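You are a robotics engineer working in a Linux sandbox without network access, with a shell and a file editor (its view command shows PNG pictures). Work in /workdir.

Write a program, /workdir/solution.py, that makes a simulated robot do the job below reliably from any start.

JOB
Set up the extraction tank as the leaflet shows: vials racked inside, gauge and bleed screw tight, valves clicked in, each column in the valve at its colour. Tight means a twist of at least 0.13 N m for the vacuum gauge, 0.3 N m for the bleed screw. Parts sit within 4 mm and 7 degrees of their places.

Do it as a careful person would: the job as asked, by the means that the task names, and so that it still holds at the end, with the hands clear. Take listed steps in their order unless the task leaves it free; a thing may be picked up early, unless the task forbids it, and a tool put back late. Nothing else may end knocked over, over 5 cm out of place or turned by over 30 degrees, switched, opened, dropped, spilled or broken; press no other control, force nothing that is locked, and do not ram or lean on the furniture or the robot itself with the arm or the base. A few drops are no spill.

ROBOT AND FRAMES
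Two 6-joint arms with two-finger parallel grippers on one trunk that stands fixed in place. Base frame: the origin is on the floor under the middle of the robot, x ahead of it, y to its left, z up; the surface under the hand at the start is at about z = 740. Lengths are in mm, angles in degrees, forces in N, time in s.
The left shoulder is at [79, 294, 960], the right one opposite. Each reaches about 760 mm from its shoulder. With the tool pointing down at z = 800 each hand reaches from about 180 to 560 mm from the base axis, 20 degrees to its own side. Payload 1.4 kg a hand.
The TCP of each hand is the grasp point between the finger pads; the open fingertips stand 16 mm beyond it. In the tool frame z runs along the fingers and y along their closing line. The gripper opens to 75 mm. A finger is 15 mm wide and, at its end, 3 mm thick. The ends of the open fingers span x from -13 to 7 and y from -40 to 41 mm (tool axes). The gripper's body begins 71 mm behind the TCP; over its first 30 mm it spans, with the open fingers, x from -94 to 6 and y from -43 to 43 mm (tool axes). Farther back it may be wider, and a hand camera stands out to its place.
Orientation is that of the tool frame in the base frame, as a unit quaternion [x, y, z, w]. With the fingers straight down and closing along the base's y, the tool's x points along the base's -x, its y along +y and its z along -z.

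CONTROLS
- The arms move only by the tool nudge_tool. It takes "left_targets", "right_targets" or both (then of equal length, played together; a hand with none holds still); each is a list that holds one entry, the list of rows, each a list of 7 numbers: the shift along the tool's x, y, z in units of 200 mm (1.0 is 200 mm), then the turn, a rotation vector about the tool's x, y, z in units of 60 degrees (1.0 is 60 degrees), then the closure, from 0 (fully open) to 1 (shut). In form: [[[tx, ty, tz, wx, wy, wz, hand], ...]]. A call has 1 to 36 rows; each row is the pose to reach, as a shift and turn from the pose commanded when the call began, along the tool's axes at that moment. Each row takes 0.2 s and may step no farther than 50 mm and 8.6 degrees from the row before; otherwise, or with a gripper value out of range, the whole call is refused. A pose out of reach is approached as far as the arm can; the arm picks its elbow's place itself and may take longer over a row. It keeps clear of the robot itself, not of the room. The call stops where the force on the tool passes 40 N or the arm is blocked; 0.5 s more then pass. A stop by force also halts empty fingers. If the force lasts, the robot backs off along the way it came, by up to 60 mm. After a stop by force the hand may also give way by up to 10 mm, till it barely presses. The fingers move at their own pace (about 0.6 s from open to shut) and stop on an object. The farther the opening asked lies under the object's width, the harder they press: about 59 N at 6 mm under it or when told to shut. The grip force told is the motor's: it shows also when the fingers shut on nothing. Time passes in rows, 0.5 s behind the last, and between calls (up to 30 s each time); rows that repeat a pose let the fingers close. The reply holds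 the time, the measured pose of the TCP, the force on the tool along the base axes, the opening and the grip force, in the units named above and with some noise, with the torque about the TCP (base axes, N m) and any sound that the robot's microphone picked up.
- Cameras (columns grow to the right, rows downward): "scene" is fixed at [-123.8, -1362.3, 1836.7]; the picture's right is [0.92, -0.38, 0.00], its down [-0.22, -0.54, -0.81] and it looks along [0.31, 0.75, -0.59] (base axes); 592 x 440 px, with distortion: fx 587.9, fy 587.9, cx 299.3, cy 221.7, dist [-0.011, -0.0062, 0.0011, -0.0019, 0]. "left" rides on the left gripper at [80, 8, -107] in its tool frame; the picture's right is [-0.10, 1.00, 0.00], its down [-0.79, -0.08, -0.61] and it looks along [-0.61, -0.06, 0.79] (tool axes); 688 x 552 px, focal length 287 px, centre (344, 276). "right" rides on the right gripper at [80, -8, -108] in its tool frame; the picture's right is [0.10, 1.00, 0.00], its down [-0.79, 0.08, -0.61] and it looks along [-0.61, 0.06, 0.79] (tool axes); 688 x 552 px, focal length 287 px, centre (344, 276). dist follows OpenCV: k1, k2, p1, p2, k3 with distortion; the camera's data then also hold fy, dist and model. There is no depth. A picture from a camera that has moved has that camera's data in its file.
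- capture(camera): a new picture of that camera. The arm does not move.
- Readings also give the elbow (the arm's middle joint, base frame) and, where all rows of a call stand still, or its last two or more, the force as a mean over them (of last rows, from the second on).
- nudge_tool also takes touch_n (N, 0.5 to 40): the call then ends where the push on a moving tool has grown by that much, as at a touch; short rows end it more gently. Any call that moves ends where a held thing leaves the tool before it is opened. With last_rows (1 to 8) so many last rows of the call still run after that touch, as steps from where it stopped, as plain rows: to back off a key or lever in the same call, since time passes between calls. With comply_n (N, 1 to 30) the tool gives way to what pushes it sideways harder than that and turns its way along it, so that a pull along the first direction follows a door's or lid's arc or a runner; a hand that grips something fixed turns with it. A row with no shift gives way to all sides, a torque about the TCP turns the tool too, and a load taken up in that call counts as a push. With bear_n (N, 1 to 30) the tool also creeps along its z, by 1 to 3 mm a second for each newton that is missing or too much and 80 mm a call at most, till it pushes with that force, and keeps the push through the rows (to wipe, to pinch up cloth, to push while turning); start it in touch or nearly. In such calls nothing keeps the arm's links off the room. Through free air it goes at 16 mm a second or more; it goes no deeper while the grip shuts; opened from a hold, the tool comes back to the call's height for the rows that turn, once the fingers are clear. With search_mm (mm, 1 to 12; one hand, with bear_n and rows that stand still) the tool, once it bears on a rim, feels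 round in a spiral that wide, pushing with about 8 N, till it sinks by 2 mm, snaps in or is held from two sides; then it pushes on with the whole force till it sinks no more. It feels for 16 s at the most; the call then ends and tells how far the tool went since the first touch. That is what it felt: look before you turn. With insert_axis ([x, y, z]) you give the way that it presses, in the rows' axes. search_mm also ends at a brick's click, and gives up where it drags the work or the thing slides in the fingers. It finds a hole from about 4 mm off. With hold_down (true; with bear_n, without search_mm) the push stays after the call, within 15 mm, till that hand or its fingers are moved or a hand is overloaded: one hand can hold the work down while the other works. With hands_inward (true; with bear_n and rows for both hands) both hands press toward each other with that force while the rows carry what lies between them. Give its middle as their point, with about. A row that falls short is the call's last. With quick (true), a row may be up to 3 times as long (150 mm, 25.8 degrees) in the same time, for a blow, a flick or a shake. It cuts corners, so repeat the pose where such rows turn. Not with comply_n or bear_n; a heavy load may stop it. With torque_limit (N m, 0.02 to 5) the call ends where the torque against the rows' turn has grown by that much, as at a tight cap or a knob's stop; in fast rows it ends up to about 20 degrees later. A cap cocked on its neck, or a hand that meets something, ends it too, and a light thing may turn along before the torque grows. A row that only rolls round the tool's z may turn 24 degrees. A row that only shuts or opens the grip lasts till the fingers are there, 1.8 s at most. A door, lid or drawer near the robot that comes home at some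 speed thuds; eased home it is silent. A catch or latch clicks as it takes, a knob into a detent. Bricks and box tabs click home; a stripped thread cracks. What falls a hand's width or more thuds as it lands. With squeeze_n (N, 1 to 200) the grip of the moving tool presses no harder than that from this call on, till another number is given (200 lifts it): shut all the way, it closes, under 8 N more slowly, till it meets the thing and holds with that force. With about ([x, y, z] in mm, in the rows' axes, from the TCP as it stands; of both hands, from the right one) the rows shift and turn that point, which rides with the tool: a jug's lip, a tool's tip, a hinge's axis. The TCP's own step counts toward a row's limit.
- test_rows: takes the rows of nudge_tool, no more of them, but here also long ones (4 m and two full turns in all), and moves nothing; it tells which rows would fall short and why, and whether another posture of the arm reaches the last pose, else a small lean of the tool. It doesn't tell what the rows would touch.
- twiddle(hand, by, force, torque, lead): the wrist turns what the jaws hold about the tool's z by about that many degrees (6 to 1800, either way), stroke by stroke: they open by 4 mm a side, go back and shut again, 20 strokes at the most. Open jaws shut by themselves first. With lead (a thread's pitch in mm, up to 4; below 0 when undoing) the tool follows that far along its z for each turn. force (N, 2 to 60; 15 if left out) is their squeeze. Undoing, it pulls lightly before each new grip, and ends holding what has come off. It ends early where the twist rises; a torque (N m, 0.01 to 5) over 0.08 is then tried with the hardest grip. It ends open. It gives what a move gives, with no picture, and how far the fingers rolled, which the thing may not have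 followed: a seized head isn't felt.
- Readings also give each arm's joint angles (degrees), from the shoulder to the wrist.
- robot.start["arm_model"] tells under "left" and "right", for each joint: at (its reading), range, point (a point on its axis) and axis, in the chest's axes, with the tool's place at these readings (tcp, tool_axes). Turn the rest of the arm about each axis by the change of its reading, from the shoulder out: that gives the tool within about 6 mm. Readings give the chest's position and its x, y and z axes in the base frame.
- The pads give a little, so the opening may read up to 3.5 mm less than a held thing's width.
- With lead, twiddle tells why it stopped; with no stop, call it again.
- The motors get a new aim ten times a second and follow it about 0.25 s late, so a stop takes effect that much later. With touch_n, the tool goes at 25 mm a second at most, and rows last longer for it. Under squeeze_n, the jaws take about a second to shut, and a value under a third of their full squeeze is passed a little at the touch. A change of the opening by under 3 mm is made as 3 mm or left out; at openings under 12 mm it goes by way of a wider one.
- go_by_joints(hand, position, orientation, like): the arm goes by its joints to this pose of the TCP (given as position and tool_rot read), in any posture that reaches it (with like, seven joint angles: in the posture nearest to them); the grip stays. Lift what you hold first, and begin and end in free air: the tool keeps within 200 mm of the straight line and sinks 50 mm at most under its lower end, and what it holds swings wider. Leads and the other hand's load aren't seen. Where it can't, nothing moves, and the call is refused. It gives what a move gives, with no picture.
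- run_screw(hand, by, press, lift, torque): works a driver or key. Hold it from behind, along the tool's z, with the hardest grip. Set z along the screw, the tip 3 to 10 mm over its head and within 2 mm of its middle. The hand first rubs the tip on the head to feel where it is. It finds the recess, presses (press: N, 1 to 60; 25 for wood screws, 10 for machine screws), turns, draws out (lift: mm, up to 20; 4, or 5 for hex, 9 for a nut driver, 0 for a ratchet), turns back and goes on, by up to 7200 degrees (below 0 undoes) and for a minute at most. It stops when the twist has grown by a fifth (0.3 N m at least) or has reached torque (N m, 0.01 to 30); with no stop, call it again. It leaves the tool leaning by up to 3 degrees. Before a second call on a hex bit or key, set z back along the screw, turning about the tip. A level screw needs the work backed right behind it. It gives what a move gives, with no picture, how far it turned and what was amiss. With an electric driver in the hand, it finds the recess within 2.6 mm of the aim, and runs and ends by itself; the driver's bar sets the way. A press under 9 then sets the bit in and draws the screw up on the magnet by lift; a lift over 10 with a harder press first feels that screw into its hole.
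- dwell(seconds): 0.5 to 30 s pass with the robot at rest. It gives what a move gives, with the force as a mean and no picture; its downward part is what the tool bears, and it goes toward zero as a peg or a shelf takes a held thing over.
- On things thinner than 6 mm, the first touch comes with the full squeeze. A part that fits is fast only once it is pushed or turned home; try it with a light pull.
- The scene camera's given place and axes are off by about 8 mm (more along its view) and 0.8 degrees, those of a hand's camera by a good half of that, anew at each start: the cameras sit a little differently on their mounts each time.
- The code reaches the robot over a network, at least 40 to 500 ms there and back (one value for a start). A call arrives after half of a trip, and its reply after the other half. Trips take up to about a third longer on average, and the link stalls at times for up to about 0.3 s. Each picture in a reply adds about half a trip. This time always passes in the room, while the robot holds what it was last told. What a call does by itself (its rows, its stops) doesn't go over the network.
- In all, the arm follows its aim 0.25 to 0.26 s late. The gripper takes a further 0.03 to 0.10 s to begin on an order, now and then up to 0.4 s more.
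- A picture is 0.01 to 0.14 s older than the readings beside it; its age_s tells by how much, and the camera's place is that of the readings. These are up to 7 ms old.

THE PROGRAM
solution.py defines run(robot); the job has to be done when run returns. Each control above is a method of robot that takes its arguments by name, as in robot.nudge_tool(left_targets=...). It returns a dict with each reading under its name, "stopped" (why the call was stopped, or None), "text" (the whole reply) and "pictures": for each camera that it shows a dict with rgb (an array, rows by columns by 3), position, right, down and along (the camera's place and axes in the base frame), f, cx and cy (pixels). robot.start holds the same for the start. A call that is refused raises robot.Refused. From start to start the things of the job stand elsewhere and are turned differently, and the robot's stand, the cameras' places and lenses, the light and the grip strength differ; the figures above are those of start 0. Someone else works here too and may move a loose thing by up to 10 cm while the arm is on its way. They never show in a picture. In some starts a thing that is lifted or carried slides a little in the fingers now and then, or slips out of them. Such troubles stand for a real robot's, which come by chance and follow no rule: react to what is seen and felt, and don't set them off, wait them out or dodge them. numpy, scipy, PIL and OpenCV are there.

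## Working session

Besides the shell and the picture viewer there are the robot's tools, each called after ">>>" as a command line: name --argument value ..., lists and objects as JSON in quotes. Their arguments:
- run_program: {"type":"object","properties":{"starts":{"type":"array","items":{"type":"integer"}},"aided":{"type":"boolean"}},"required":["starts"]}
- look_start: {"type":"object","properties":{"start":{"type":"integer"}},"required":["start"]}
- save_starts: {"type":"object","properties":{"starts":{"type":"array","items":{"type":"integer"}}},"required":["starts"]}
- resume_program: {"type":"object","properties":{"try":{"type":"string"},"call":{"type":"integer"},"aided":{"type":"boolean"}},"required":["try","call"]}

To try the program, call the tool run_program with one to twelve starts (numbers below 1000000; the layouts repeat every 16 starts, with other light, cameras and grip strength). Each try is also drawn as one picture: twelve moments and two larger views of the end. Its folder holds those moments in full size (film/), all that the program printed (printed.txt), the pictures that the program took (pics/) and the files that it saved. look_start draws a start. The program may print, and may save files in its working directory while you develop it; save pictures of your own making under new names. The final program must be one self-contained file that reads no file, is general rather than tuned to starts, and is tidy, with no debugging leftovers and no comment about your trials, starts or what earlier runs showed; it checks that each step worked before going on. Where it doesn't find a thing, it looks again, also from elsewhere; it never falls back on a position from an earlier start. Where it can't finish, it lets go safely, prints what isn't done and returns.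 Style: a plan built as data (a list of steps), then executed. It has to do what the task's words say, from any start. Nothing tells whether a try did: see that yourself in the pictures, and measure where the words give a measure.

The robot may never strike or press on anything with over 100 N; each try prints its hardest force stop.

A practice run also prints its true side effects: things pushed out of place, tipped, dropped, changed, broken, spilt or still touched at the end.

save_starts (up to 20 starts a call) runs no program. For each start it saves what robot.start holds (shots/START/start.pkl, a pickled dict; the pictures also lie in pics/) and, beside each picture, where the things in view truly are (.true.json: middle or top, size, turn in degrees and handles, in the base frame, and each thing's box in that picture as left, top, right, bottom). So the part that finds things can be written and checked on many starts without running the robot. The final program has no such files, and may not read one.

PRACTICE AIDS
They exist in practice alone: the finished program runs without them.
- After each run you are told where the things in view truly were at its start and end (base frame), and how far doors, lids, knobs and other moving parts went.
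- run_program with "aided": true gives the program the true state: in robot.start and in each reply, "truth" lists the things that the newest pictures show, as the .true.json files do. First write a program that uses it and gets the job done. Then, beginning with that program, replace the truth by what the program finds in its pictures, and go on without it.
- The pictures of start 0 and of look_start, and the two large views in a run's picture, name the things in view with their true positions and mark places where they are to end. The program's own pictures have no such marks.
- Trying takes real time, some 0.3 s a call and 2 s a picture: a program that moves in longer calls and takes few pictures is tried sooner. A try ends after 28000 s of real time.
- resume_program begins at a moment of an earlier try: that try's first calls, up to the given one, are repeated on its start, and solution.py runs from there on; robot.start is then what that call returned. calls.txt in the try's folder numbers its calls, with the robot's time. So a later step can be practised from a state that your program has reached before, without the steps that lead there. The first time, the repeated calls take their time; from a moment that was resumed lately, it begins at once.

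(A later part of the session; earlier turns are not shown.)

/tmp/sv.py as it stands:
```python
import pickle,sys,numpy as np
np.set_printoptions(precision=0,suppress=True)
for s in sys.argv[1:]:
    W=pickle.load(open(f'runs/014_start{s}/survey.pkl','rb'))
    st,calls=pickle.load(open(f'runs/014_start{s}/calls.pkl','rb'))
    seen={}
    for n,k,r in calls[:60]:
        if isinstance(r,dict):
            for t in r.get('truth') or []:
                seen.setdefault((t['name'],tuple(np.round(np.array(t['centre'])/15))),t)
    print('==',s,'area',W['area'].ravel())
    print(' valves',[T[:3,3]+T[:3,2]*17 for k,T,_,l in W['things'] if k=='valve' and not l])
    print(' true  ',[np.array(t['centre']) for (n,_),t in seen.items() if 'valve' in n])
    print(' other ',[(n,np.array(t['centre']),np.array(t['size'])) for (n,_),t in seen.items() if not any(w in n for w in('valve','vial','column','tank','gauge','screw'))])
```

```bash
cd /workdir; head -30 runs/025_start109/log.txt | cut -c1-200; echo ...; awk '$1>=620 && $1<=695' runs/025_start109/log.txt | cut -c1-250 | grep -v "lower\|push" | head -60; grep "plan valve" runs/025_start109/log.txt | head -12| cut -c1-160; echo; grep "plan valve" runs/025_start157/log.txt | cut -c1-160; cat src/d_search.py
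```

```text
   0     0 STEP finding the parts
  28    58   bench at 121, parts from 121
  28    58 lost []
  28    58 STEP drawing the tank within reach
  28    58  plan lid [ 322.8 -158.   758.9] axis [0. 0. 1.] right a0 w30 [-2.  0. 25.] cost 0.5   0.0s
  31   101   look r val0.05
  33   105   straddle (322 -156 772 y90 p-0) err [-0.3  0.6  0.7] open 44
  34   107   grasp 29.9/30.2
  36   108   look r lid0.97 val0.22 shift [-0.9  0.2 -0.3] 0.5deg
  37   111   carry (308 -152 794 y90 p0) open 29.9 [ 1.4  0.4 23.4] lean 0.3
  39   114    lower [-0.4 -0.6  5. ] -> [-0.8 -0.5  1.2] F [1.2 0.1 3.5]
  43   119   look r val0.00
  43   119  put lid [-1.2 -0.9  0.7] lean 0.2
  43   119   relocate valve
  51   146   not shown valve [ 138.1 -201.8  746.7] [0.32, 0.23]
  51   146   not shown valve [ 138.1 -201.8  746.7] [0.32, 0.23]
  58   179   not shown valve [ 268.9 -249.8  758.9] [0.41, 0.27, 0.43]
  66   202   not shown valve [ 268.9 -249.8  759. ] [0.41, 0.27, 0.43, 0.16, 0.26, 0.28]
  66   202   not shown valve [ 256.3 -263.   760.6] [0.54, 0.39, 0.29, 0.26, 0.36, 0.8]
  66   202   PHANTOM valve [ 256.3 -263.   760.6]
  66   202   RELOCATED valve [ 138.  -201.8  746.7] -> [ 138.1 -201.8  746.7] axis [ 1.   0.3 -0.1] LOST None
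  69   245   look l 
  71   250   look r tra0.57
  84   273   look l 
  85   273   look r 
  85   273  drawn [ 483.8 -155.4  741.2] -> [ 409.1 -154.9  741.3] goal [ 406.2 -155.4  740. ] yaw 90.4
  85   273 STEP the rack in the tank
  85   273  plan rack [ 221.7 -183.7  773.8] axis [0. 0. 1.] right a12 w28 [ 0.  0. 48.] cost 7.4  TIGHT 0.4s
  85   273  plan rack [ 221.7 -183.7  773.8] axis [0. 0. 1.] right a12 w28 [ 0.  0. 48.] cost 8.1   0.3s
  88   287   look r 
...
 620  1484      <nudge_tool>  heard: snap
 625  1491   look r 
 625  1491 STEP valve 5 clicked in
 625  1491   relocate valve
 639  1542   not shown valve [ 149.5 -103.5  747.5] [0.4]
 648  1569   not shown valve [ 149.5 -103.5  747.5] [0.4, 0.14, 0.18]
 648  1569   not shown valve [ 149.5 -103.5  747.5] []
 648  1569   PHANTOM valve [ 149.5 -103.5  747.5]
 648  1569   COMB valve
 665  1637   found valve [ 594.7 -292.9  746. ]
 665  1637   RELOCATED valve [ 138.1 -202.1  746.8] -> [ 594.7 -292.9  746. ] axis [ 0.1  1.  -0.3]  None
 665  1637  plan valve [ 594.7 -292.9  746. ] axis [ 0.1  1.  -0.3] right a65 w14 [ 0.   0.  25.5] cost 13.4   3.7s
 667  1645   look r rac0.52 val0.24
 667  1645   relocate valve
 674  1662   not shown valve [ 594.1 -293.   745.9] [0.28, 0.25, 0.35]
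 674  1662   not shown valve [ 594.1 -293.   745.9] [0.28, 0.25, 0.35]
 680  1688   found valve [ 607.5 -319.8  743.9]
 680  1688   RELOCATED valve [ 594.3 -293.   745.9] -> [ 607.5 -319.8  743.9] axis [-0.2  1.   0.1]  None
 680  1688   MOVED valve
 680  1688  NOT PUT valve [ 195.6 -112.9 -103.5] lean 86.7
 680  1688  plan valve [ 607.5 -319.8  743.9] axis [-0.2  1.   0.1] right a55 w14 [-2.5  0.  29.7] cost 9.2   1.9s
 682  1694   look r rac0.35 val0.41
 682  1694   relocate valve
 689  1711   not shown valve [ 606.7 -319.5  743.6] [0.53, 0.32, 0.45]
 689  1711   not shown valve [ 606.7 -319.5  743.6] [0.53, 0.32, 0.45]
 695  1736   found valve [ 624.8 -352.6  747.1]
 695  1736   RELOCATED valve [ 606.9 -319.6  743.7] -> [ 624.8 -352.6  747.1] axis [ 0.2 -1.   0. ]  None
 695  1736   MOVED valve
 695  1736  NOT PUT valve [ 208.4 -114.2  -99.7] lean 88.8
 695  1736  plan valve [ 624.8 -352.6  747.1] axis [ 0.2 -1.   0. ] right a-90 w14 [ 4.5  0.  23.5] cost 18.5 STOP [ 539.5 -198.5  747.2] None  4.0s
 486  1173  plan valve [267.4  20.5 759.9] axis [0. 0. 1.] right a0 w14 [ 0.   0.  25.5] cost 0.8   0.4s
 512  1228  plan valve [315.4  20.9 760.5] axis [-0. -0.  1.] right a0 w14 [ 0.   0.  25.5] cost 0.6   0.4s
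 543  1293  plan valve [363.8  20.9 760.4] axis [-0.  0.  1.] right a0 w14 [ 0.   0.  25.5] cost 0.7   0.5s
 569  1350  plan valve [510.3  48.3 745. ] axis [-0.1  1.  -0. ] left a-90 w14 [ 4.5  0.  23.5] cost 15.6 STOP [287.5 -86.6 747.2] None  7.6s
 586  1397  plan valve [288.7 -68.5 746.3] axis [-0.  1.  0.] right a65 w14 [-3.2  0.  29.2] cost 9.4   1.4s
 665  1637  plan valve [ 594.7 -292.9  746. ] axis [ 0.1  1.  -0.3] right a65 w14 [ 0.   0.  25.5] cost 13.4   3.7s
 680  1688  plan valve [ 607.5 -319.8  743.9] axis [-0.2  1.   0.1] right a55 w14 [-2.5  0.  29.7] cost 9.2   1.9s
 695  1736  plan valve [ 624.8 -352.6  747.1] axis [ 0.2 -1.   0. ] right a-90 w14 [ 4.5  0.  23.5] cost 18.5 STOP [ 539.5 -198.5  747.2] None  4.0s
 711  1774  plan valve [ 624.6 -352.5  747.5] axis [ 0.2 -1.   0. ] right a105 w14 [-4.9  0.  26.3] cost 20.3 STOP [ 539.5 -198.5  747.2] None  4.4s
 733  1824  plan valve [ 624.3 -352.1  748.1] axis [ 0.2 -1.   0. ] right a90 w32 [-4.9 -0.5 16.1] cost 21.0 STOP [ 539.5 -198.5  747.2] None  5.1s
 746  1856  plan valve [ 624.1 -351.6  748.3] axis [ 0.2 -1.   0. ] right a-105 w14 [ 3.8  0.  22.4] cost 23.4 STOP [ 287.5 -174.5  747.2] None  4.7s
 760  1892  plan valve [ 624.3 -351.3  747.8] axis [ 0.2 -1.  -0. ] right a120 w14 [-4.9  0.  25. ] cost 27.8 STOP [ 539.5 -198.5  747.2] None  5.1s

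 438   922  plan valve [267.9  20.2 760.3] axis [ 0. -0.  1.] right a0 w14 [ 0.   0.  25.5] cost 0.7   0.5s
 466   976  plan valve [315.9  20.  760.9] axis [-0. -0.  1.] right a0 w14 [ 0.   0.  25.5] cost 0.6   0.4s
 493  1032  plan valve [364.1  20.2 760.6] axis [-0. -0.  1.] right a0 w14 [ 0.   0.  25.5] cost 1.2   0.5s
 521  1086  plan valve [231.5  51.8 745.5] axis [1.  0.1 0. ] right a82 w14 [-4.2  0.  28.1] cost 17.0 STOP [ 284.9 -173.3  747.2] None  10.2s
 535  1122  plan valve [ 284.1 -190.2  746.4] axis [ 0. -1. -0.] right a55 w14 [-2.5  0.  29.7] cost 6.4   1.0s
 570  1188  plan valve [511.   47.6 745.4] axis [-0.1  1.  -0.1] left a-90 w14 [ 4.5  0.  23.5] cost 14.8 STOP [284.9 -85.4 747.2] None  6.0s
 593  1235  plan valve [286.7 -70.2 746. ] axis [-0.1  1.   0. ] right a65 w14 [-3.2  0.  29.2] cost 9.5   1.3s

# ---------------------------------------------------------------- finding things

def marks(tone, weight, x=(0,), y=(0,), z=(0,), beside=(0,)):
    """Points of a thing that show a tone (or, with a weight below zero, don't); beside is across the line of sight."""
    points = np.array([[a, b, c, d] for a in x for b in y for c in z for d in beside], float)
    return tone, weight, points


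def both(*values):
    return [sign * value for value in values for sign in (-1, 1)]


def block_marks(tone, x, y, z):
    return [marks(tone, 1, both(x - 6, 0.62 * x, x / 5), both(y - 6), [z]),
            marks(tone, -0.6, both(x - 15, x / 3), both(y + 12), [z / 2]), marks(tone, -0.4, both(x + 12), both(6), [z / 2])]


MARKS = {
    "lid": [marks(colour, 0.2, [x - 5, x + 5], both(28), [12]) for x, colour in zip(SLOTS, COLOURS)],
    "rack": block_marks("teal", 121, 30, 3) + [marks("teal", 0.5, both(85, 51, 17), both(8), [52])],
    "tank": [marks("black", 0.6, both(135, 90, 30), both(45), [7]), marks("black", 0.4, both(126, 80, 30), both(35), [92]),
             marks("floor", 0.4, both(110, 60, 20), both(15), [13]), marks("black", -0.6, both(110, 60, 20), both(15), [13])],
    "strip": block_marks("slate", 118, 16, 14) + [marks("black", 0.3, STORES, z=[14])],
    "tray": block_marks("slate", 118, 19, 24) + [marks("brown", 0.3, STORES, z=[30])],
    "vial": [marks("brown", 1, z=[30, 45, 58], beside=both(3)), marks("brown", -0.7, z=[30, 45, 58], beside=both(12)),
             marks("brown", -0.2, z=[82])],
    "gauge": [marks("white", 1, both(8), both(8), [33]), marks("brass", 0.5, z=[3], beside=both(4)),
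              marks("black", 0.4, z=[20], beside=both(19)), marks("white", -0.7, z=[33], beside=both(23)),
              marks("black", -0.2, z=[20], beside=both(27))],
    "screw": [marks("brass", 1, z=[18, 26], beside=both(7)), marks("brass", -0.7, z=[18, 26], beside=both(18)),
              marks("brass", -0.4, z=[-18, 50])],
    "valve": [marks("black", 1, z=[15, 22, 28], beside=both(3.5)), marks("white", 0.6, z=[3, 7]),
              marks("black", -0.7, z=[15, 22, 28], beside=both(12)), marks("black", -0.25, z=[42]),
              marks("black", -0.25, z=[3]), marks("white", -0.6, z=[5], beside=both(8))],
    **{colour: [marks(colour, 1, z=[29, 38, 47], beside=both(3)), marks(colour, -0.6, z=[29, 47], beside=both(12)),
                marks(colour, -0.4, z=[12, 66]), marks("white", 0.3, z=[16, 62, 68])] for colour in COLOURS},
}
TILTS = {"vial": [0, 0, 90], "valve": [90, 90, 0, 180], "gauge": [0, 0, 0, 54, 90, 180], "screw": [0, 0, 0, 74, 90, 180],
         **{colour: [0, 0, 90, 90, 55, 180] for colour in COLOURS}}
TELLTALES = {"lid": 5, "gauge": 2, "valve": 2}    # how many of a thing's first marks a search may start from
HOLDERS = {"strip": (5, 14), "tray": (5, 24)}     # the heights of a hole's floor and of its mouth
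HOLDER_OF = {"vial": "tray", "valve": "strip", **dict.fromkeys(COLOURS, "strip")}
SLOPPY = {"black": 0.14, "white": 0.05, "floor": 0.02}
# The height that a thing is most nearly mirrored about, and the gain of support and the amount of edges that show it reversed.
ENDS = {"valve": (21, 0.17, 30), "screw": (13, 0.1, 40), **dict.fromkeys(COLOURS, (38.75, 0.035, 85))}


def is_reversible(kind, T):
    """Whether a thing with a frame might just as well be the other way round."""
    return kind == "screw" or kind in ENDS and abs(T[2, 2]) < 0.6


def end_for_end(kind):
    return frame([0, 0, 2 * ENDS[kind][0]], np.diag([1.0, -1.0, -1.0]))


def likeness(image, tone, gloss=0.0, ceiling=np.inf):
    """From 0 to 1: how much each pixel looks like a tone, in light or shade."""
    own = np.log(np.minimum(np.array(TONES[tone]) + gloss, ceiling) + 0.06).astype(np.float32)
    logs = np.log(image + np.float32(0.06)) - own
    light = logs.mean(-1)
    hue = ((logs - light[..., None]) ** 2).sum(-1) / (0.012 + 0.4 * norm(own - own.mean()) + SLOPPY.get(tone, 0)) ** 2
    darker, lighter = {"black": (1.5, 0.22), "white": (0.17, 1.0), "slate": (0.5, 0.25), "floor": (0.2, 0.3)}.get(tone, (0.7, 0.4))
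    return np.exp(-0.5 * (hue + (light / np.where(light < 0, darker, lighter)) ** 2))


class Relief:
    """How high over the bench something can rest at each place: on top of some things, or else at a given level."""

    def __init__(self, things, level=0.0):
        self.heights = np.full((100, 200), level)
        for thing in things:
            cloud = apply(thing.pose(), thing.shape.cloud)
            np.maximum.at(self.heights, self.cells(cloud[:, :2]), cloud[:, 2] - BENCH)
        raised = self.heights[self.heights > 3]
        self.levels = raised if len(raised) else [level]

    def cells(self, places):
        return tuple(np.clip(places / 10 + [0, 100], 0, [99, 199]).astype(int).T)

    def __call__(self, places):
        return self.heights[self.cells(places)]


def enlarged(coarse):
    return cv2.resize(coarse, None, fx=COARSE, fy=COARSE, interpolation=cv2.INTER_NEAREST)


class Search:
    """Looks for things in several pictures by scoring a great many poses."""

    def __init__(self, belief, views, relief=None):
        self.belief, self.views, self.relief = belief, views, relief
        self.eyes = [view.eye() for view in views]
        self.random = np.random.default_rng(0)
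        self.maps = {}
        self.covers = [belief.rendering(view) for view in views]

    def map(self, k, tone):
        """Likeness to a tone; not a number where a known thing accounts for that tone."""
        if (k, tone) not in self.maps:
            depth, colour, _ = self.covers[k]
            known = cv2.dilate((np.isfinite(depth) & (likeness(colour, tone) > 0.3)).astype(np.uint8), np.ones((2, 2)))
            view, glosses = self.views[k], (0, 0.22) if tone in COLOURS else (0,)
            like = np.max([likeness(view.image, tone, gloss, view.ceiling) for gloss in glosses], 0).astype(np.float16)
            like[enlarged(known) > 0] = np.nan
            self.maps[k, tone] = like
        return self.maps[k, tone]

    def holes(self, kind):
        """Where a thing of a kind could stand in a holder."""
        holders = [thing for thing in self.belief.known() if thing.kind == HOLDER_OF.get(kind)]
        return [apply(holder.pose(), [x, 0, 0])[:2] for holder in holders for x in STORES]

    def frames(self, kind, poses):
        """Places, axes and hidden heights for rows of x and y of the middle, heading and tilt."""
        shape, levels = SHAPES[kind], np.zeros((len(poses), 2))
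        if self.relief is not None:
            ahead = shape.half[0] * np.c_[np.cos(np.radians(poses[:, 2])), np.sin(np.radians(poses[:, 2]))] * (shape.radius > 60)
            levels[:, 0] = np.max([self.relief(poses[:, :2] + share * ahead) for share in (-0.8, -0.4, 0, 0.4, 0.8)], 0)
        for hole in self.holes(kind):
            levels[(np.linalg.norm(poses[:, :2] - hole, axis=1) < 5) & (poses[:, 3] == 0)] = HOLDERS[HOLDER_OF[kind]]
        R = Rotation.from_euler("ZY", poses[:, 2:], degrees=True).as_matrix()
        lowest = (R[:, 2] @ shape.extremes.T).min(1)
        return np.c_[poses[:, :2] - (R @ shape.centre)[:, :2], BENCH + levels[:, 0] - lowest], R, levels[:, 1]

    def score(self, kind, poses):
        places, R, hidden = self.frames(kind, poses)
        total, count = np.zeros(len(poses)), np.zeros(len(poses))
        local = np.vstack([points for _, _, points in MARKS[kind]])
        centres = (places[:, None] + local[:, :3] @ R.transpose(0, 2, 1)).astype(np.float32)
        for k, (view, eye) in enumerate(zip(self.views, self.eyes)):
            beside = unit(np.cross(R[:, :, 2], places - eye[:3, 3])).astype(np.float32)
            pixels, ahead = view.project(eye.astype(np.float32), centres + local[:, 3:].astype(np.float32) * beside[:, None])
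            u, v = np.clip(pixels + 0.5, 0, view.size - 1).astype(int).transpose(2, 0, 1)
            shown = view.inside(pixels) & (ahead[..., 2] > 40) & (self.covers[k][0][v // COARSE, u // COARSE] > ahead[..., 2] - 6)
            shown &= centres[..., 2] > BENCH + hidden[:, None]
            first, worth, seen = 0, 0, 0
            for tone, weight, points in MARKS[kind]:
                part = slice(first, first + len(points))
                first = part.stop
                like = self.map(k, tone)[v[:, part], u[:, part]].astype(np.float32)
                valid = shown[:, part] & ~np.isnan(like)
                worth = worth + weight * np.where(valid, like - 0.25 * (weight > 0), 0).mean(1)
                seen = seen + (weight > 0) * weight * valid.mean(1)
            total += np.maximum(worth, -0.1)
            count += seen
        return total / (count + 0.8)

    def seeds(self, kind, count, zone):
        """Random poses that each bring one of the thing's marks onto a pixel of its tone."""
        poses = []
        for k, (view, eye) in enumerate(zip(self.views, self.eyes)):
            tone, _, points = MARKS[kind][k % TELLTALES.get(kind, 1)]
            v, u = np.nonzero((self.map(k, tone) > 0.45) & (enlarged(self.covers[k][0]) > 130))
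            if len(u):
                pick = self.random.integers(len(u), size=4 * count // len(self.views))
                rays = view.rays(eye, np.c_[u[pick], v[pick]])
                tries = np.c_[np.zeros((len(pick), 2)), self.random.uniform(-180, 180, len(pick)),
                              self.random.choice(TILTS.get(kind, [0]), len(pick))]
                tries[::2, 2] = 90 * np.round(tries[::2, 2] / 90) + wrap(tries[::2, 2], 90) / 4
                places, R, _ = self.frames(kind, tries)
                mark = places + np.einsum("nij,nj->ni", R, points[self.random.integers(len(points), size=len(pick)), :3])
                if self.relief is not None:
                    mark[:, 2] += self.random.choice(self.relief.levels, len(pick)) - self.relief(tries[:, :2])
                reach = (mark[:, 2] - eye[2, 3]) / np.minimum(rays[:, 2], -1e-3)
                tries[:, :2] = eye[:2, 3] + reach[:, None] * rays[:, :2] - mark[:, :2]
                poses.append(tries[zone(tries[:, :2]) & (reach < 650)])
        poses = np.vstack(poses + [np.zeros((0, 4))])
        crowd = np.unique(poses[:, :2] // 12, axis=0, return_inverse=True, return_counts=True)
        return poses[np.argsort(self.random.random(len(poses)) * crowd[2][crowd[1].ravel()] ** 0.7)[:count]]

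    def varied(self, kind, poses, mm):
        """Poses near the given ones; when the scatter is wide, some small things get another way to rest."""
        shape, count = SHAPES[kind], len(poses)
        poses, noise = poses.copy(), self.random.normal(size=(count, 5)) * mm
        if mm > 3 and shape.radius < 60:
            poses[::2, 2:] = np.c_[self.random.uniform(-180, 180, count), self.random.choice(TILTS.get(kind, [0]), count)][::2]
        along = np.radians(poses[:, 2])
        poses[:, :2] += noise[:, :2] + 2 * (shape.radius > 60) * noise[:, 4:] * np.c_[np.cos(along), np.sin(along)]
        poses[:, 2] += noise[:, 2] * 60 / shape.radius
        poses[:, 3] += noise[:, 3] * 30 / shape.radius * (poses[:, 3] % 180 > 0)
        return poses

    def hunches(self, kind, best):
        """Poses worth a try even if they score poorly: a holder one hole along from its best ones, a small thing in a hole."""
        if kind in HOLDERS:
            return [pose + np.r_[shift * spin(pose[2])[:2, 0], 0, 0] for pose in best[:4] for shift in both(STORES[3])]
        return [np.r_[hole, 0, 0] for hole in self.holes(kind)]

    def candidates(self, kind, wanted, zone):
        """The best poses at places apart from each other."""
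        shape = SHAPES[kind]
        poses = self.seeds(kind, 3000 + 250 * wanted, zone)
        if not len(poses):
            return []
        scores = self.score(kind, poses)
        for mm in (6, 5, 4, 3, 2, 1.4, 1):
            order = np.argsort(-scores)
            poses, scores = poses[order], scores[order]
            free, groups = np.ones(len(poses), bool), []
            while free.any() and len(groups) < (3 if mm > 4 else 1) * wanted:
                offsets = poses[:, :2] - poses[free.argmax(), :2]
                if shape.radius > 60:
                    offsets = offsets @ spin(poses[free.argmax(), 2])[:2, :2] * [0.12, 0.6]
                near = free & (np.linalg.norm(offsets, axis=1) < 13 + 0.2 * shape.radius * (shape.radius < 60))
                near &= (poses[:, 3] == 0) == (poses[free.argmax(), 3] == 0)
                groups.append(np.resize(np.flatnonzero(near)[:6], 60 if mm > 4 else 150))
                free &= ~near
            tries = self.varied(kind, poses[np.concatenate(groups)], mm)
            poses, scores = np.vstack([poses, tries]), np.r_[scores, self.score(kind, tries)]
        poses = poses[[group[0] for group in groups]]
        poses = np.vstack([poses, [pose for pose in self.hunches(kind, poses) if zone(pose[None, :2])[0]] or poses[:0]])
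        return [(score, frame(place, R), hidden)
                for k, (score, place, R, hidden) in enumerate(zip(self.score(kind, poses), *self.frames(kind, poses)))
                if score > (0.03 if k < len(groups) else -0.05)]

    def verify(self, kind, T, hidden):
        """Fits the edges in the nearest pictures; gives the thing and the share of its edges that are there."""
        thing = Thing(kind, None)
        thing.local, thing.sunk_to = T, BENCH + hidden + 1
        lengthwise = np.r_[T[:3, 0] * 8 * (kind in HOLDERS), 0, 0, 0]
        doubt, fits = resting_doubt(thing, 3) + np.outer(lengthwise, lengthwise), []
        middle = apply(T, thing.shape.centre)
        for k in np.argsort([norm(eye[:3, 3] - middle) for eye in self.eyes]):
            view = self.views[k]
            self.belief.advance(view.readings)
            fit = Fit(view, thing, thing.local, doubt + self.belief.slack(view.hand, middle), self.belief.scene())
            if fit.amount > 5:
                fits.append(fit)
                if fit.support > 0.5:
                    gain = doubt @ np.linalg.inv(doubt + self.belief.slack(view.hand, middle) + 1e-9 * np.eye(6))
                    thing.local = twisted(thing.local, gain @ fit.moved, apply(thing.local, thing.shape.centre))
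                    doubt = doubt - gain @ (doubt - np.linalg.inv(np.linalg.inv(fit.doubt) + fit.weight) @ gain.T)
                    doubt = (doubt + doubt.T) / 2
            if len(fits) == 4:
                break
        return thing, sum(fit.amount * fit.support for fit in fits) / (sum(fit.amount for fit in fits) + 6)

    def starts(self, kind, T, thorough):
        """Frames to fit a candidate from: either way round if that is in doubt, and a lying valve at any heading."""
        starts = [T, T @ end_for_end(kind)] if is_reversible(kind, T) else [T]
        if thorough and kind == "valve" and len(starts) > 1:
            poses = np.array([[*apply(T, SHAPES[kind].centre)[:2], heading(T[:3, 2]) + angle, 90] for angle in range(0, 360, 30)])
            starts += [frame(place, R) for place, R, _ in zip(*self.frames(kind, poses))]
            starts += [turned(starts[2], apply(starts[2], 5 * UP), angle) for angle in both(12, 24, 36)]
        return starts

    def find(self, wanted, zone, thorough):
        """For counts of kinds, the best things that don't overlap; a thorough search tries more of them and asks for less."""
        rated = []
        for kind, count in wanted.items():
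            for rank, (score, T, hidden) in enumerate(self.candidates(kind, 2 * count + (22 if thorough else 2), zone)):
                thing, support = max((self.verify(kind, start, hidden) for start in self.starts(kind, T, thorough and rank < 8)),
                                     key=lambda pair: pair[1])
                cloud = apply(thing.local, thing.shape.cloud)
                cloud = cloud[cloud[:, 2] > thing.sunk_to]
                room = np.min([np.full(len(cloud), -0.5)] + [other.shape.distance(apply(inverse(other.pose()), cloud))
                                                             for other in self.belief.known()], 0)
                support += 0.08 * (hidden > 0) - 0.05 * (0.25 < abs(thing.local[2, 2]) < 0.98) + 0.5 * (score - 0.15) * thing.big
                support -= 0.03 * max(-room.min() - 2, 0) + 2 * max(np.mean(room < -0.5) - 0.1, 0)
                if support > (0.46 - 0.08 * thing.big if thorough else 0.62 - 0.12 * thing.big):
                    rated.append((support + (1.0 if thorough else 0.5) * score, thing))
        found = []
        for _, thing in sorted(rated, key=lambda pair: -pair[0]):
            apart = all(other.shape.distance(apply(inverse(other.pose()), thing.middle()[None]))[0] > 1
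                        for other in found + self.belief.known() if other.kind not in ("tank", "rack"))
            if apart and sum(other.kind == thing.kind for other in found) < wanted[thing.kind]:
                found.append(thing)
        return found


def resting_doubt(thing, mm, share=1.0):
    """How unsure the pose is of a thing that lies, is perched or stands in a holder or on the bench; share scales all but its place."""
    lowest = apply(thing.pose(), thing.shape.extremes)[:, 2].min()
    if lowest > max(BENCH + 4, thing.sunk_to):
        return spread([mm, mm, 4 * share], [6 * share, 6 * share, 60 * mm / thing.shape.radius])
    if abs(thing.pose()[2, 2]) < 0.98:
        return spread([mm, mm, 1.5 * share], [5 * share, 5 * share, 60 * mm / thing.shape.radius])
    if thing.sunk_to > BENCH + 5:
        return spread([mm, mm, 0.5 * share], [1.5 * share, 1.5 * share, 1])
    return spread([mm, mm, 0.3 * share], [0.15 * share, 0.15 * share, 40 * mm / thing.shape.radius])
```

```bash
cd /workdir; cat dev/pcrop.py; cat dev/show.py; ls dev; ls runs/025_start109 runs/025_start109/pics | head -30
```

```text
"""pcrop.py run x,y,z first last [radius] [every]: crops round a point in the pictures of any run, by the nominal camera"""
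import sys,glob,json,cv2,numpy as np
run=sys.argv[1]; P=np.array(eval(sys.argv[2]),float); a,b=map(int,sys.argv[3:5]); r=int(sys.argv[5]) if len(sys.argv)>5 else 45
caps=[l.split() for l in open(f'/workdir/runs/{run}/calls.txt') if 'capture' in l]
files=[f for f in sorted(glob.glob(f'/workdir/runs/{run}/pics/*.json'),key=lambda f:int(f.split('/')[-1].split('_')[0])) if '/000_' not in f and '.true' not in f]
ims=[]
for f,c in zip(files,caps):
    if not a<=int(c[0])<=b: continue
    p=json.load(open(f)); d=P-np.array(p['position']); l=np.array([d@p['right'],d@p['down'],d@p['along']])
    if l[2]<30: continue
    px=np.array([p['cx'],p['cy']])+p['f']*l[:2]/l[2]
    if not(15<px[0]<673 and 15<px[1]<400): continue
    im=cv2.imread(f[:-4]+'png'); x,y=int(np.clip(px[0],r,688-r)),int(np.clip(px[1],r,552-r))
    im=np.ascontiguousarray(cv2.resize(im[y-r:y+r,x-r:x+r],(150,150),interpolation=cv2.INTER_CUBIC)[::-1,::-1]); cv2.putText(im,'%s %ds %s'%(c[0],float(c[1]),f.split('/')[-1][:5]),(2,12),0,.42,(0,255,255),1); ims.append(im)
print(len(files),len(caps),len(ims))
if len(ims)>48: ims=[ims[int(k)] for k in np.linspace(0,len(ims)-1,48)]
ims+=[ims[0]*0]*(-len(ims)%8)
cv2.imwrite('/workdir/v/a.png',np.vstack([np.hstack(ims[k:k+8]) for k in range(0,len(ims),8)]))
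"""show.py run call[,call..] [scale] [crop radius] [kind]: pictures of a run with the belief drawn in"""
from rep import *
def picture(run,call,s=1.,r=None,kind=None,wire=True,cache={}):
    if run not in cache: cache[run]=load_calls(run)[1],pickle.load(open(f'runs/{run}/looks.pkl','rb'))
    calls,L=cache[run]; k=max(i for i in range(min(call,len(calls))) if calls[i][0]=='capture'); p=list(full(calls[k][2])['pictures'].values())[0]
    im=np.ascontiguousarray(cv2.resize(p['rgb'][...,::-1],None,fx=s,fy=s,interpolation=cv2.INTER_CUBIC)); c=np.array([344,276]); at=np.array([344,150])
    for l in [l for l in L if l['call']==k+1]:
        eye=l['eye']; best=1e9
        for kd,T,sh in l['things']:
            P=(apply(T,SHAPES[kd].edges(apply(inverse(T),eye[:3,3]),3 if s<3 else 1.5)[0])-eye[:3,3])@eye[:3,:3]; P=P[P[:,2]>30]
            px=c-.5+p['f']*P[:,:2]/P[:,2:]
            if kd==kind and len(P) and P[:,2].mean()<best: best=P[:,2].mean(); at=px.mean(0)
            for q in px[(np.abs(px-c)<400).all(1)] if wire else (): cv2.circle(im,tuple(np.round(((q+.5)*s-.5)*16).astype(int)),int(7*s**.5),(0,255,0) if sh is None or sh>.55 else (0,0,255),-1,cv2.LINE_AA,4)
    if r: x,y=int(np.clip(at[0],r,688-r)*s),int(np.clip(at[1],r,552-r)*s); r=int(r*s); im=im[y-r:y+r,x-r:x+r]
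    im=np.ascontiguousarray(im[::-1,::-1]); cv2.putText(im,'%s %d'%(run[-7:],k+1),(4,14),0,.45,(0,255,255),1); return im
if __name__=='__main__':
    a=sys.argv[1:]; s=float(a[2]) if len(a)>2 else .7; r=int(a[3]) if len(a)>3 else None
    ims=[picture(a[0],int(c.rstrip('n')),s,r,a[4] if len(a)>4 else None,c[-1]!='n') for c in a[1].split(',')]
    sheet(ims,max(1,min(len(ims),1500//ims[0].shape[1])),'v/a.png')
again.py
ba.py
ba2.py
ba3.py
base0.py
base1.py
brief.py
build.sh
cal.py
calls.py
cams.pkl
cams7.pkl
crop.py
dims.py
dims2.py
drift.py
dry.py
edge.py
endsheet.py
evalfit.py
exp10.py
exp11.py
exp6.py
exp8.py
exp9.py
exp_head.py
expcal.py
final_truth.py
fingers.py
fitk.py
found0.pkl
found1.pkl
found2.pkl
found3.pkl
found5.pkl
gt.py
gt7.py
head.py
kfit.py
kfit2.py
kin.py
lag127.py
lageval.py
lagfit.py
lagrep.py
lagtune.py
leant.py
lg.sh
lib.py
mk_sv.py
mounts.pkl
mounts7.pkl
ortho.py
pcrop.py
pick.py
plan_test.py
plot.py
refit.py
rep.py
sheet.py
show.py
srch.py
st.py
stiff.py
strokes.py
sub.py
sv.py
svshow.py
t.py
t_area.py
t_big.py
t_big2.py
t_edge0.py
t_flip.py
t_hull.py
t_lean.py
t_local.py
t_nom.py
t_rack.py
t_reach.py
t_reg.py
t_rows.py
t_seek.py
t_slid.py
t_slide.py
t_small.py
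t_str2.py
t_strip.py
t_survey.py
t_sv.py
t_tmp.py
t_trunk.py
t_valve.py
t_valves.py
t_wire.py
topview.py
tr.py
true0.pkl
true6.pkl
true8.pkl
truth.py
twist.py
vials.py
vrel.py
vw.py
whole.py
world0.pkl
world1.pkl
world10.pkl
world11.pkl
world12.pkl
world13.pkl
world14.pkl
world15.pkl
world2.pkl
world3.pkl
world4.pkl
world5.pkl
world6.pkl
world7.pkl
world8.pkl
world9.pkl
zoom.py
runs/025_start109:
calls.pkl
calls.txt
film
film.png
log.txt
looks.pkl
pics
printed.txt
solution.py
states.pkl
survey.pkl

runs/025_start109/pics:
000_left.json
000_left.png
000_right.json
000_right.png
000_scene.json
000_scene.png
004_right.json
004_right.png
006_right.json
006_right.png
009_right.json
009_right.png
011_right.json
011_right.png
014_right.json
014_right.png
```

View /workdir/runs/025_start109/film.png

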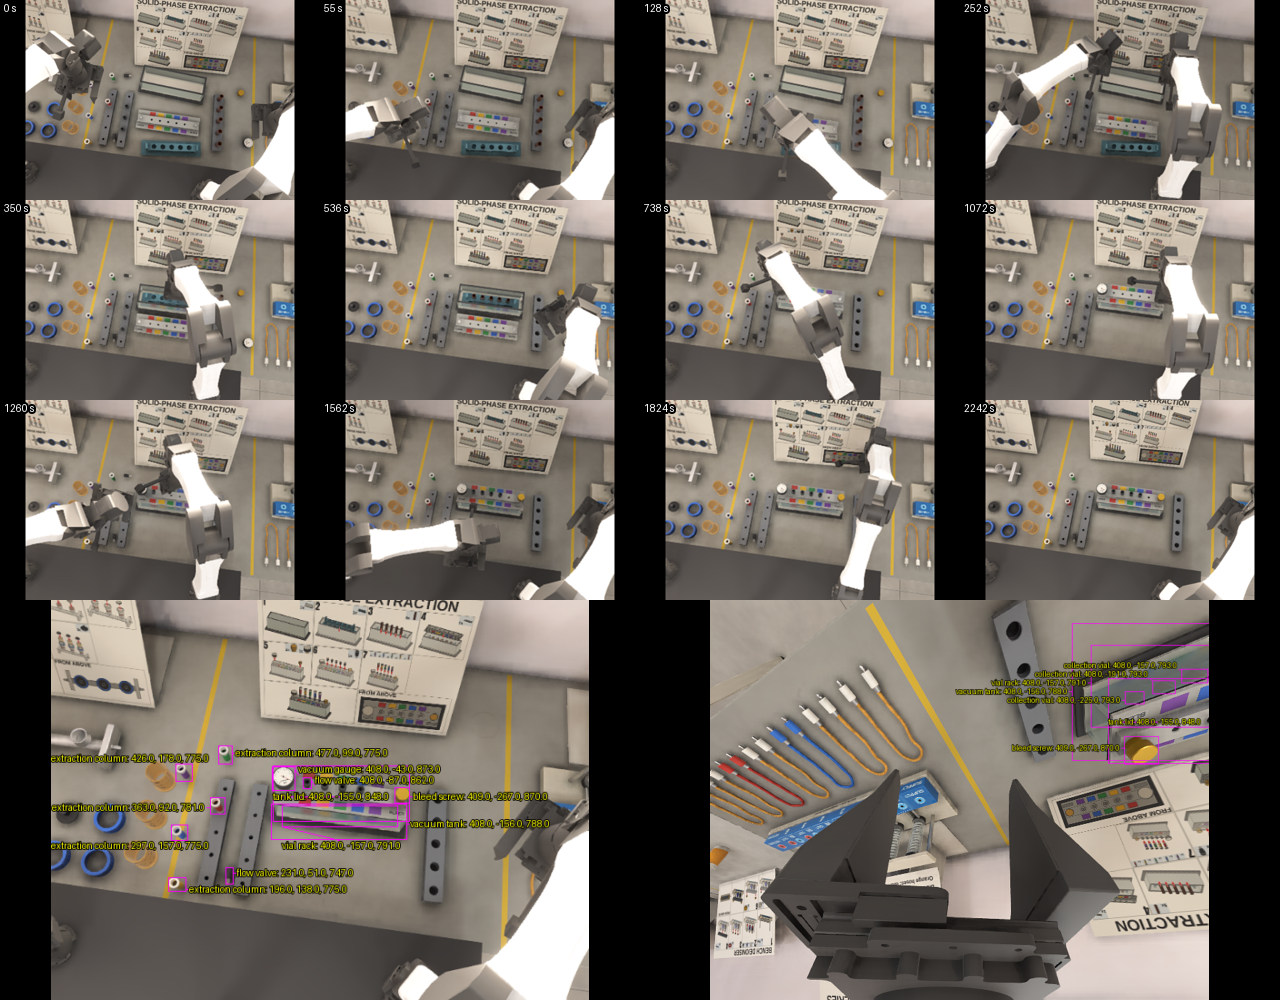

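```bash
cd /workdir; cat dev/rep.py dev/again.py dev/t_survey.py dev/sv.py; python dev/pcrop.py 025_start109 138,-202,747 0 30 50; cp v/a.png v/b.png; python dev/pcrop.py 025_start109 231,51,747 0 30 40; cp v/a.png v/c.png;  python dev/pcrop.py 025_start109 615,-330,747 660 720 60; python - <<'EOF'
import cv2,numpy as np
cv2.imwrite('/workdir/v/a.png',np.vstack([cv2.imread(f'/workdir/v/{n}.png') for n in 'bca']))
EOF
```

```text
from lib import *
import time
from truth import things as truth_things
class End(Exception): pass
def load_calls(run):
    start,calls=pickle.load(open(f'/workdir/runs/{run}/calls.pkl','rb'))
    files=sorted((f for f in glob.glob(f'/workdir/runs/{run}/pics/*.png') if not os.path.basename(f).startswith('000_')),key=lambda f:int(os.path.basename(f).split('_')[0]))
    for c in calls:
        if c[0]=='capture' and not isinstance(c[2],str):
            for p in c[2]['pictures'].values():
                if isinstance(p['rgb'],int): p['rgb']=files[p['rgb']]
    return start,calls
class Replay:
    Refused=KeyError
    def __init__(s,run):
        s.start,s.calls=load_calls(run); s.k=0; s.npic=0
    def __getattr__(s,name):
        def call(**k):
            if s.k>=len(s.calls): raise End()
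            n,k0,r=s.calls[s.k][:3]; s.k+=1
            if n!=name: raise End('diverged at %d: %s for %s'%(s.k,name,n))
            s.npic+=name=='capture'
            return full(r)
        return call
def full(r):
    if r.get('pictures'): r=dict(r); r['pictures']={n:{**p,'rgb':np.ascontiguousarray(cv2.imread(p['rgb'])[...,::-1]) if isinstance(p['rgb'],str) else cv2.imdecode(p['rgb'],-1)} for n,p in r['pictures'].items()}
    return r
def setup(robot):
    body=Body(robot); B=Belief(body,robot.start['pictures']); arms=Arms(body,B); return body,B,arms,Eyes(body,B,arms)
def shots_of(run):
    "(hand, picture, readings) of every capture"
    R=Replay(run); body=Body(R); out=[]
    for c in R.calls:
        n,k,r=c[:3]
        if isinstance(r,str) or n=='test_rows': continue
        if n=='capture': out.append((k['camera'],full(r)['pictures'][k['camera']],c[3] if len(c)>3 else body.readings()))
        else: body.take(r)
    return R.start,out
def offline_survey(run):
    start,S=shots_of(run); body,B,arms,eyes=setup(FakeRobot(start)); V=[]; left=list(S)
    def views_of(hand,looks,origin=(0,0)):
        for _ in looks:
            if not left or left[0][0]!=hand.name: return
            n,p,r=left.pop(0); V.append(View(B,hand,p,r)); V[-1].grey=hand.grey; yield V[-1]
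    eyes.doubts=[]; _r=eyes.replay
    def replay(views): eyes.last=_r(views); return eyes.last
    eyes.replay=replay; eyes.bears_out=lambda t,v:eyes.doubts.append(t) or True
    eyes.views_of=views_of; eyes.survey(); return B,eyes,V
def wire(view,B,things,s=2,gain=150):
    B.advance(view.readings); eye=view.hand.camera.pose()
    im=np.ascontiguousarray(cv2.resize(np.clip(view.image*gain,0,255).astype(np.uint8)[...,::-1],None,fx=s,fy=s,interpolation=cv2.INTER_CUBIC))
    for t in things:
        T=t.pose(); pts=t.shape.edges(apply(inverse(T),eye[:3,3]),3)[0]; px,l=view.project(eye,apply(T,pts))
        for p in px[(l[:,2]>30)&view.inside(px)]: cv2.circle(im,tuple(np.round(((p+.5)*s-.5)*16).astype(int)),10,(0,255,0),-1,cv2.LINE_AA,4)
    return np.ascontiguousarray(im[::-1,::-1])
def compare(B,s):
    TT=truth_things(s%16); C=np.array([t['centre'] for t in TT]); lid=B.things[2]
    W=[T for k,T in true_things(s) if k=='lid'][0]@inverse(lid.pose()); o=[]
    for t in B.things[2:]:
        if t.lost: o.append(t.kind[:3]+':LOST'); continue
        c=apply(W,t.middle()); d=np.linalg.norm(C-c,axis=1).min()
        if d>4 and t.kind not in('strip','tray'): o.append('%s:%.1f'%(t.kind[:3],d) if d<15 else '%s(%d,%d,%d)'%(t.kind[:3],*c))
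    return ' '.join(o)
"""again.py run step-name-part [src]: replays a step of a run offline with the run's own source, printing each move"""
import sys,pickle,os,glob
run,part=sys.argv[1:3]; sys.path.insert(0,'/workdir/dev'); import rep
os.chdir('/tmp'); exec(compile(open(f'/workdir/runs/{run}/solution.py').read(),'sol','exec'))
run=sys.argv[1]; LOG=sys.stdout
S=[s for n,s in pickle.load(open(f'/workdir/runs/{run}/states.pkl','rb')) if part in n][0]
R=rep.Replay(run); R.k=S['call']; robot=Recorder(R); robot.calls=[None]*R.k; job=Job(robot); restore(job,S); LIMIT=STEP_LIMIT=1e9
def f(s,r,b,h,path,*a,**k):
    T=h.forward(path[-1])[0]; d=h.drive
    return ['      move',h.name[0],T[:3,3],'miss',h.pose()[:3,3]-T[:3,3],'dq',np.degrees(h.q-path[-1]),'aim-q',np.degrees(d.aim-h.q),'band',np.degrees(d.band)]
trace(Arms,'follow',f)
if len(sys.argv)>3: exec(open(sys.argv[3]).read())
step=[s for s in PLAN if part in s[0]][0]
try: step[1](job,*step[2:])
except (rep.End,Trouble) as e: print('END',e)
from rep import *
for run in sys.argv[1:]:
    t0=time.time(); B,eyes,V=offline_survey(run); print(run,len(V),compare(B,int(run.split('start')[1])),'%.0fs'%(time.time()-t0),flush=True)
    o=[]
    for t in B.known():
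        s=sorted(sh[t] for sh in eyes.last if t in sh); m=np.mean(s[-2:]) if s else 0
        if m<.8: o.append('%s(%d,%d)%.2f/%d'%(t.kind[:3],*t.middle()[:2],m,len(s)))
    print('     ',*o,flush=True)
from rep import *
f0=Eyes.find; v0=Search.verify; seen=[]
def verify(self,kind,T,hidden):
    t,s=v0(self,kind,T,hidden); seen.append((kind,s,t)); return t,s
def find(self,things,views,zone):
    seen.clear(); r=f0(self,things,views,zone)
    weak=[(t.kind,round(float(s),2)) for k,s,x in seen for t in things if not t.lost and t.local is not None and np.allclose(t.local,x.local) and s<.7]
    if weak: print('  weak',weak,end='')
    if r: print('  views',len(views),'lost',[(t.kind,['%.2f(%d,%d)'%(s,*x.middle()[:2]) for k,s,x in seen if k==t.kind and s>.25]) for t in r])
    return r
c0=Search.candidates
def cands(self,kind,w,z):
    r=c0(self,kind,w,z)
    if kind=='lid': print('  lid',[round(float(x[0]),2) for x in r],end='')
    return r
Search.candidates=cands
Eyes.find=find; Search.verify=verify
for s in sys.argv[1:]:
    run=s if '_' in s else f'008_start{s}'; s=int(run.split('start')[1])
    t0=time.time(); B,eyes,V=offline_survey(run); print(s,compare(B,s),[np.ptp([v.grey[1] for v in V if v.hand.side==k]).round() for k in (1,-1)],'%.0fs'%(time.time()-t0))
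    pickle.dump(dict(things=[(t.kind,None if t.local is None else t.pose(),t.sunk_to,t.lost) for t in B.things if t.shape],area=B.area,hands={n:(h.errors,h.camera.local) for n,h in B.hands.items()}),open(f'dev/world{s%16}.pkl','wb'))
    for k in (1,-1):
        ims=[wire(v,B,B.known(),1) for v in V if v.hand.side==k]; sheet([i[200:] for i in ims[1:5]],2,f'v/s{s}_{k}.png')
198 198 3
198 198 6
198 198 25
```

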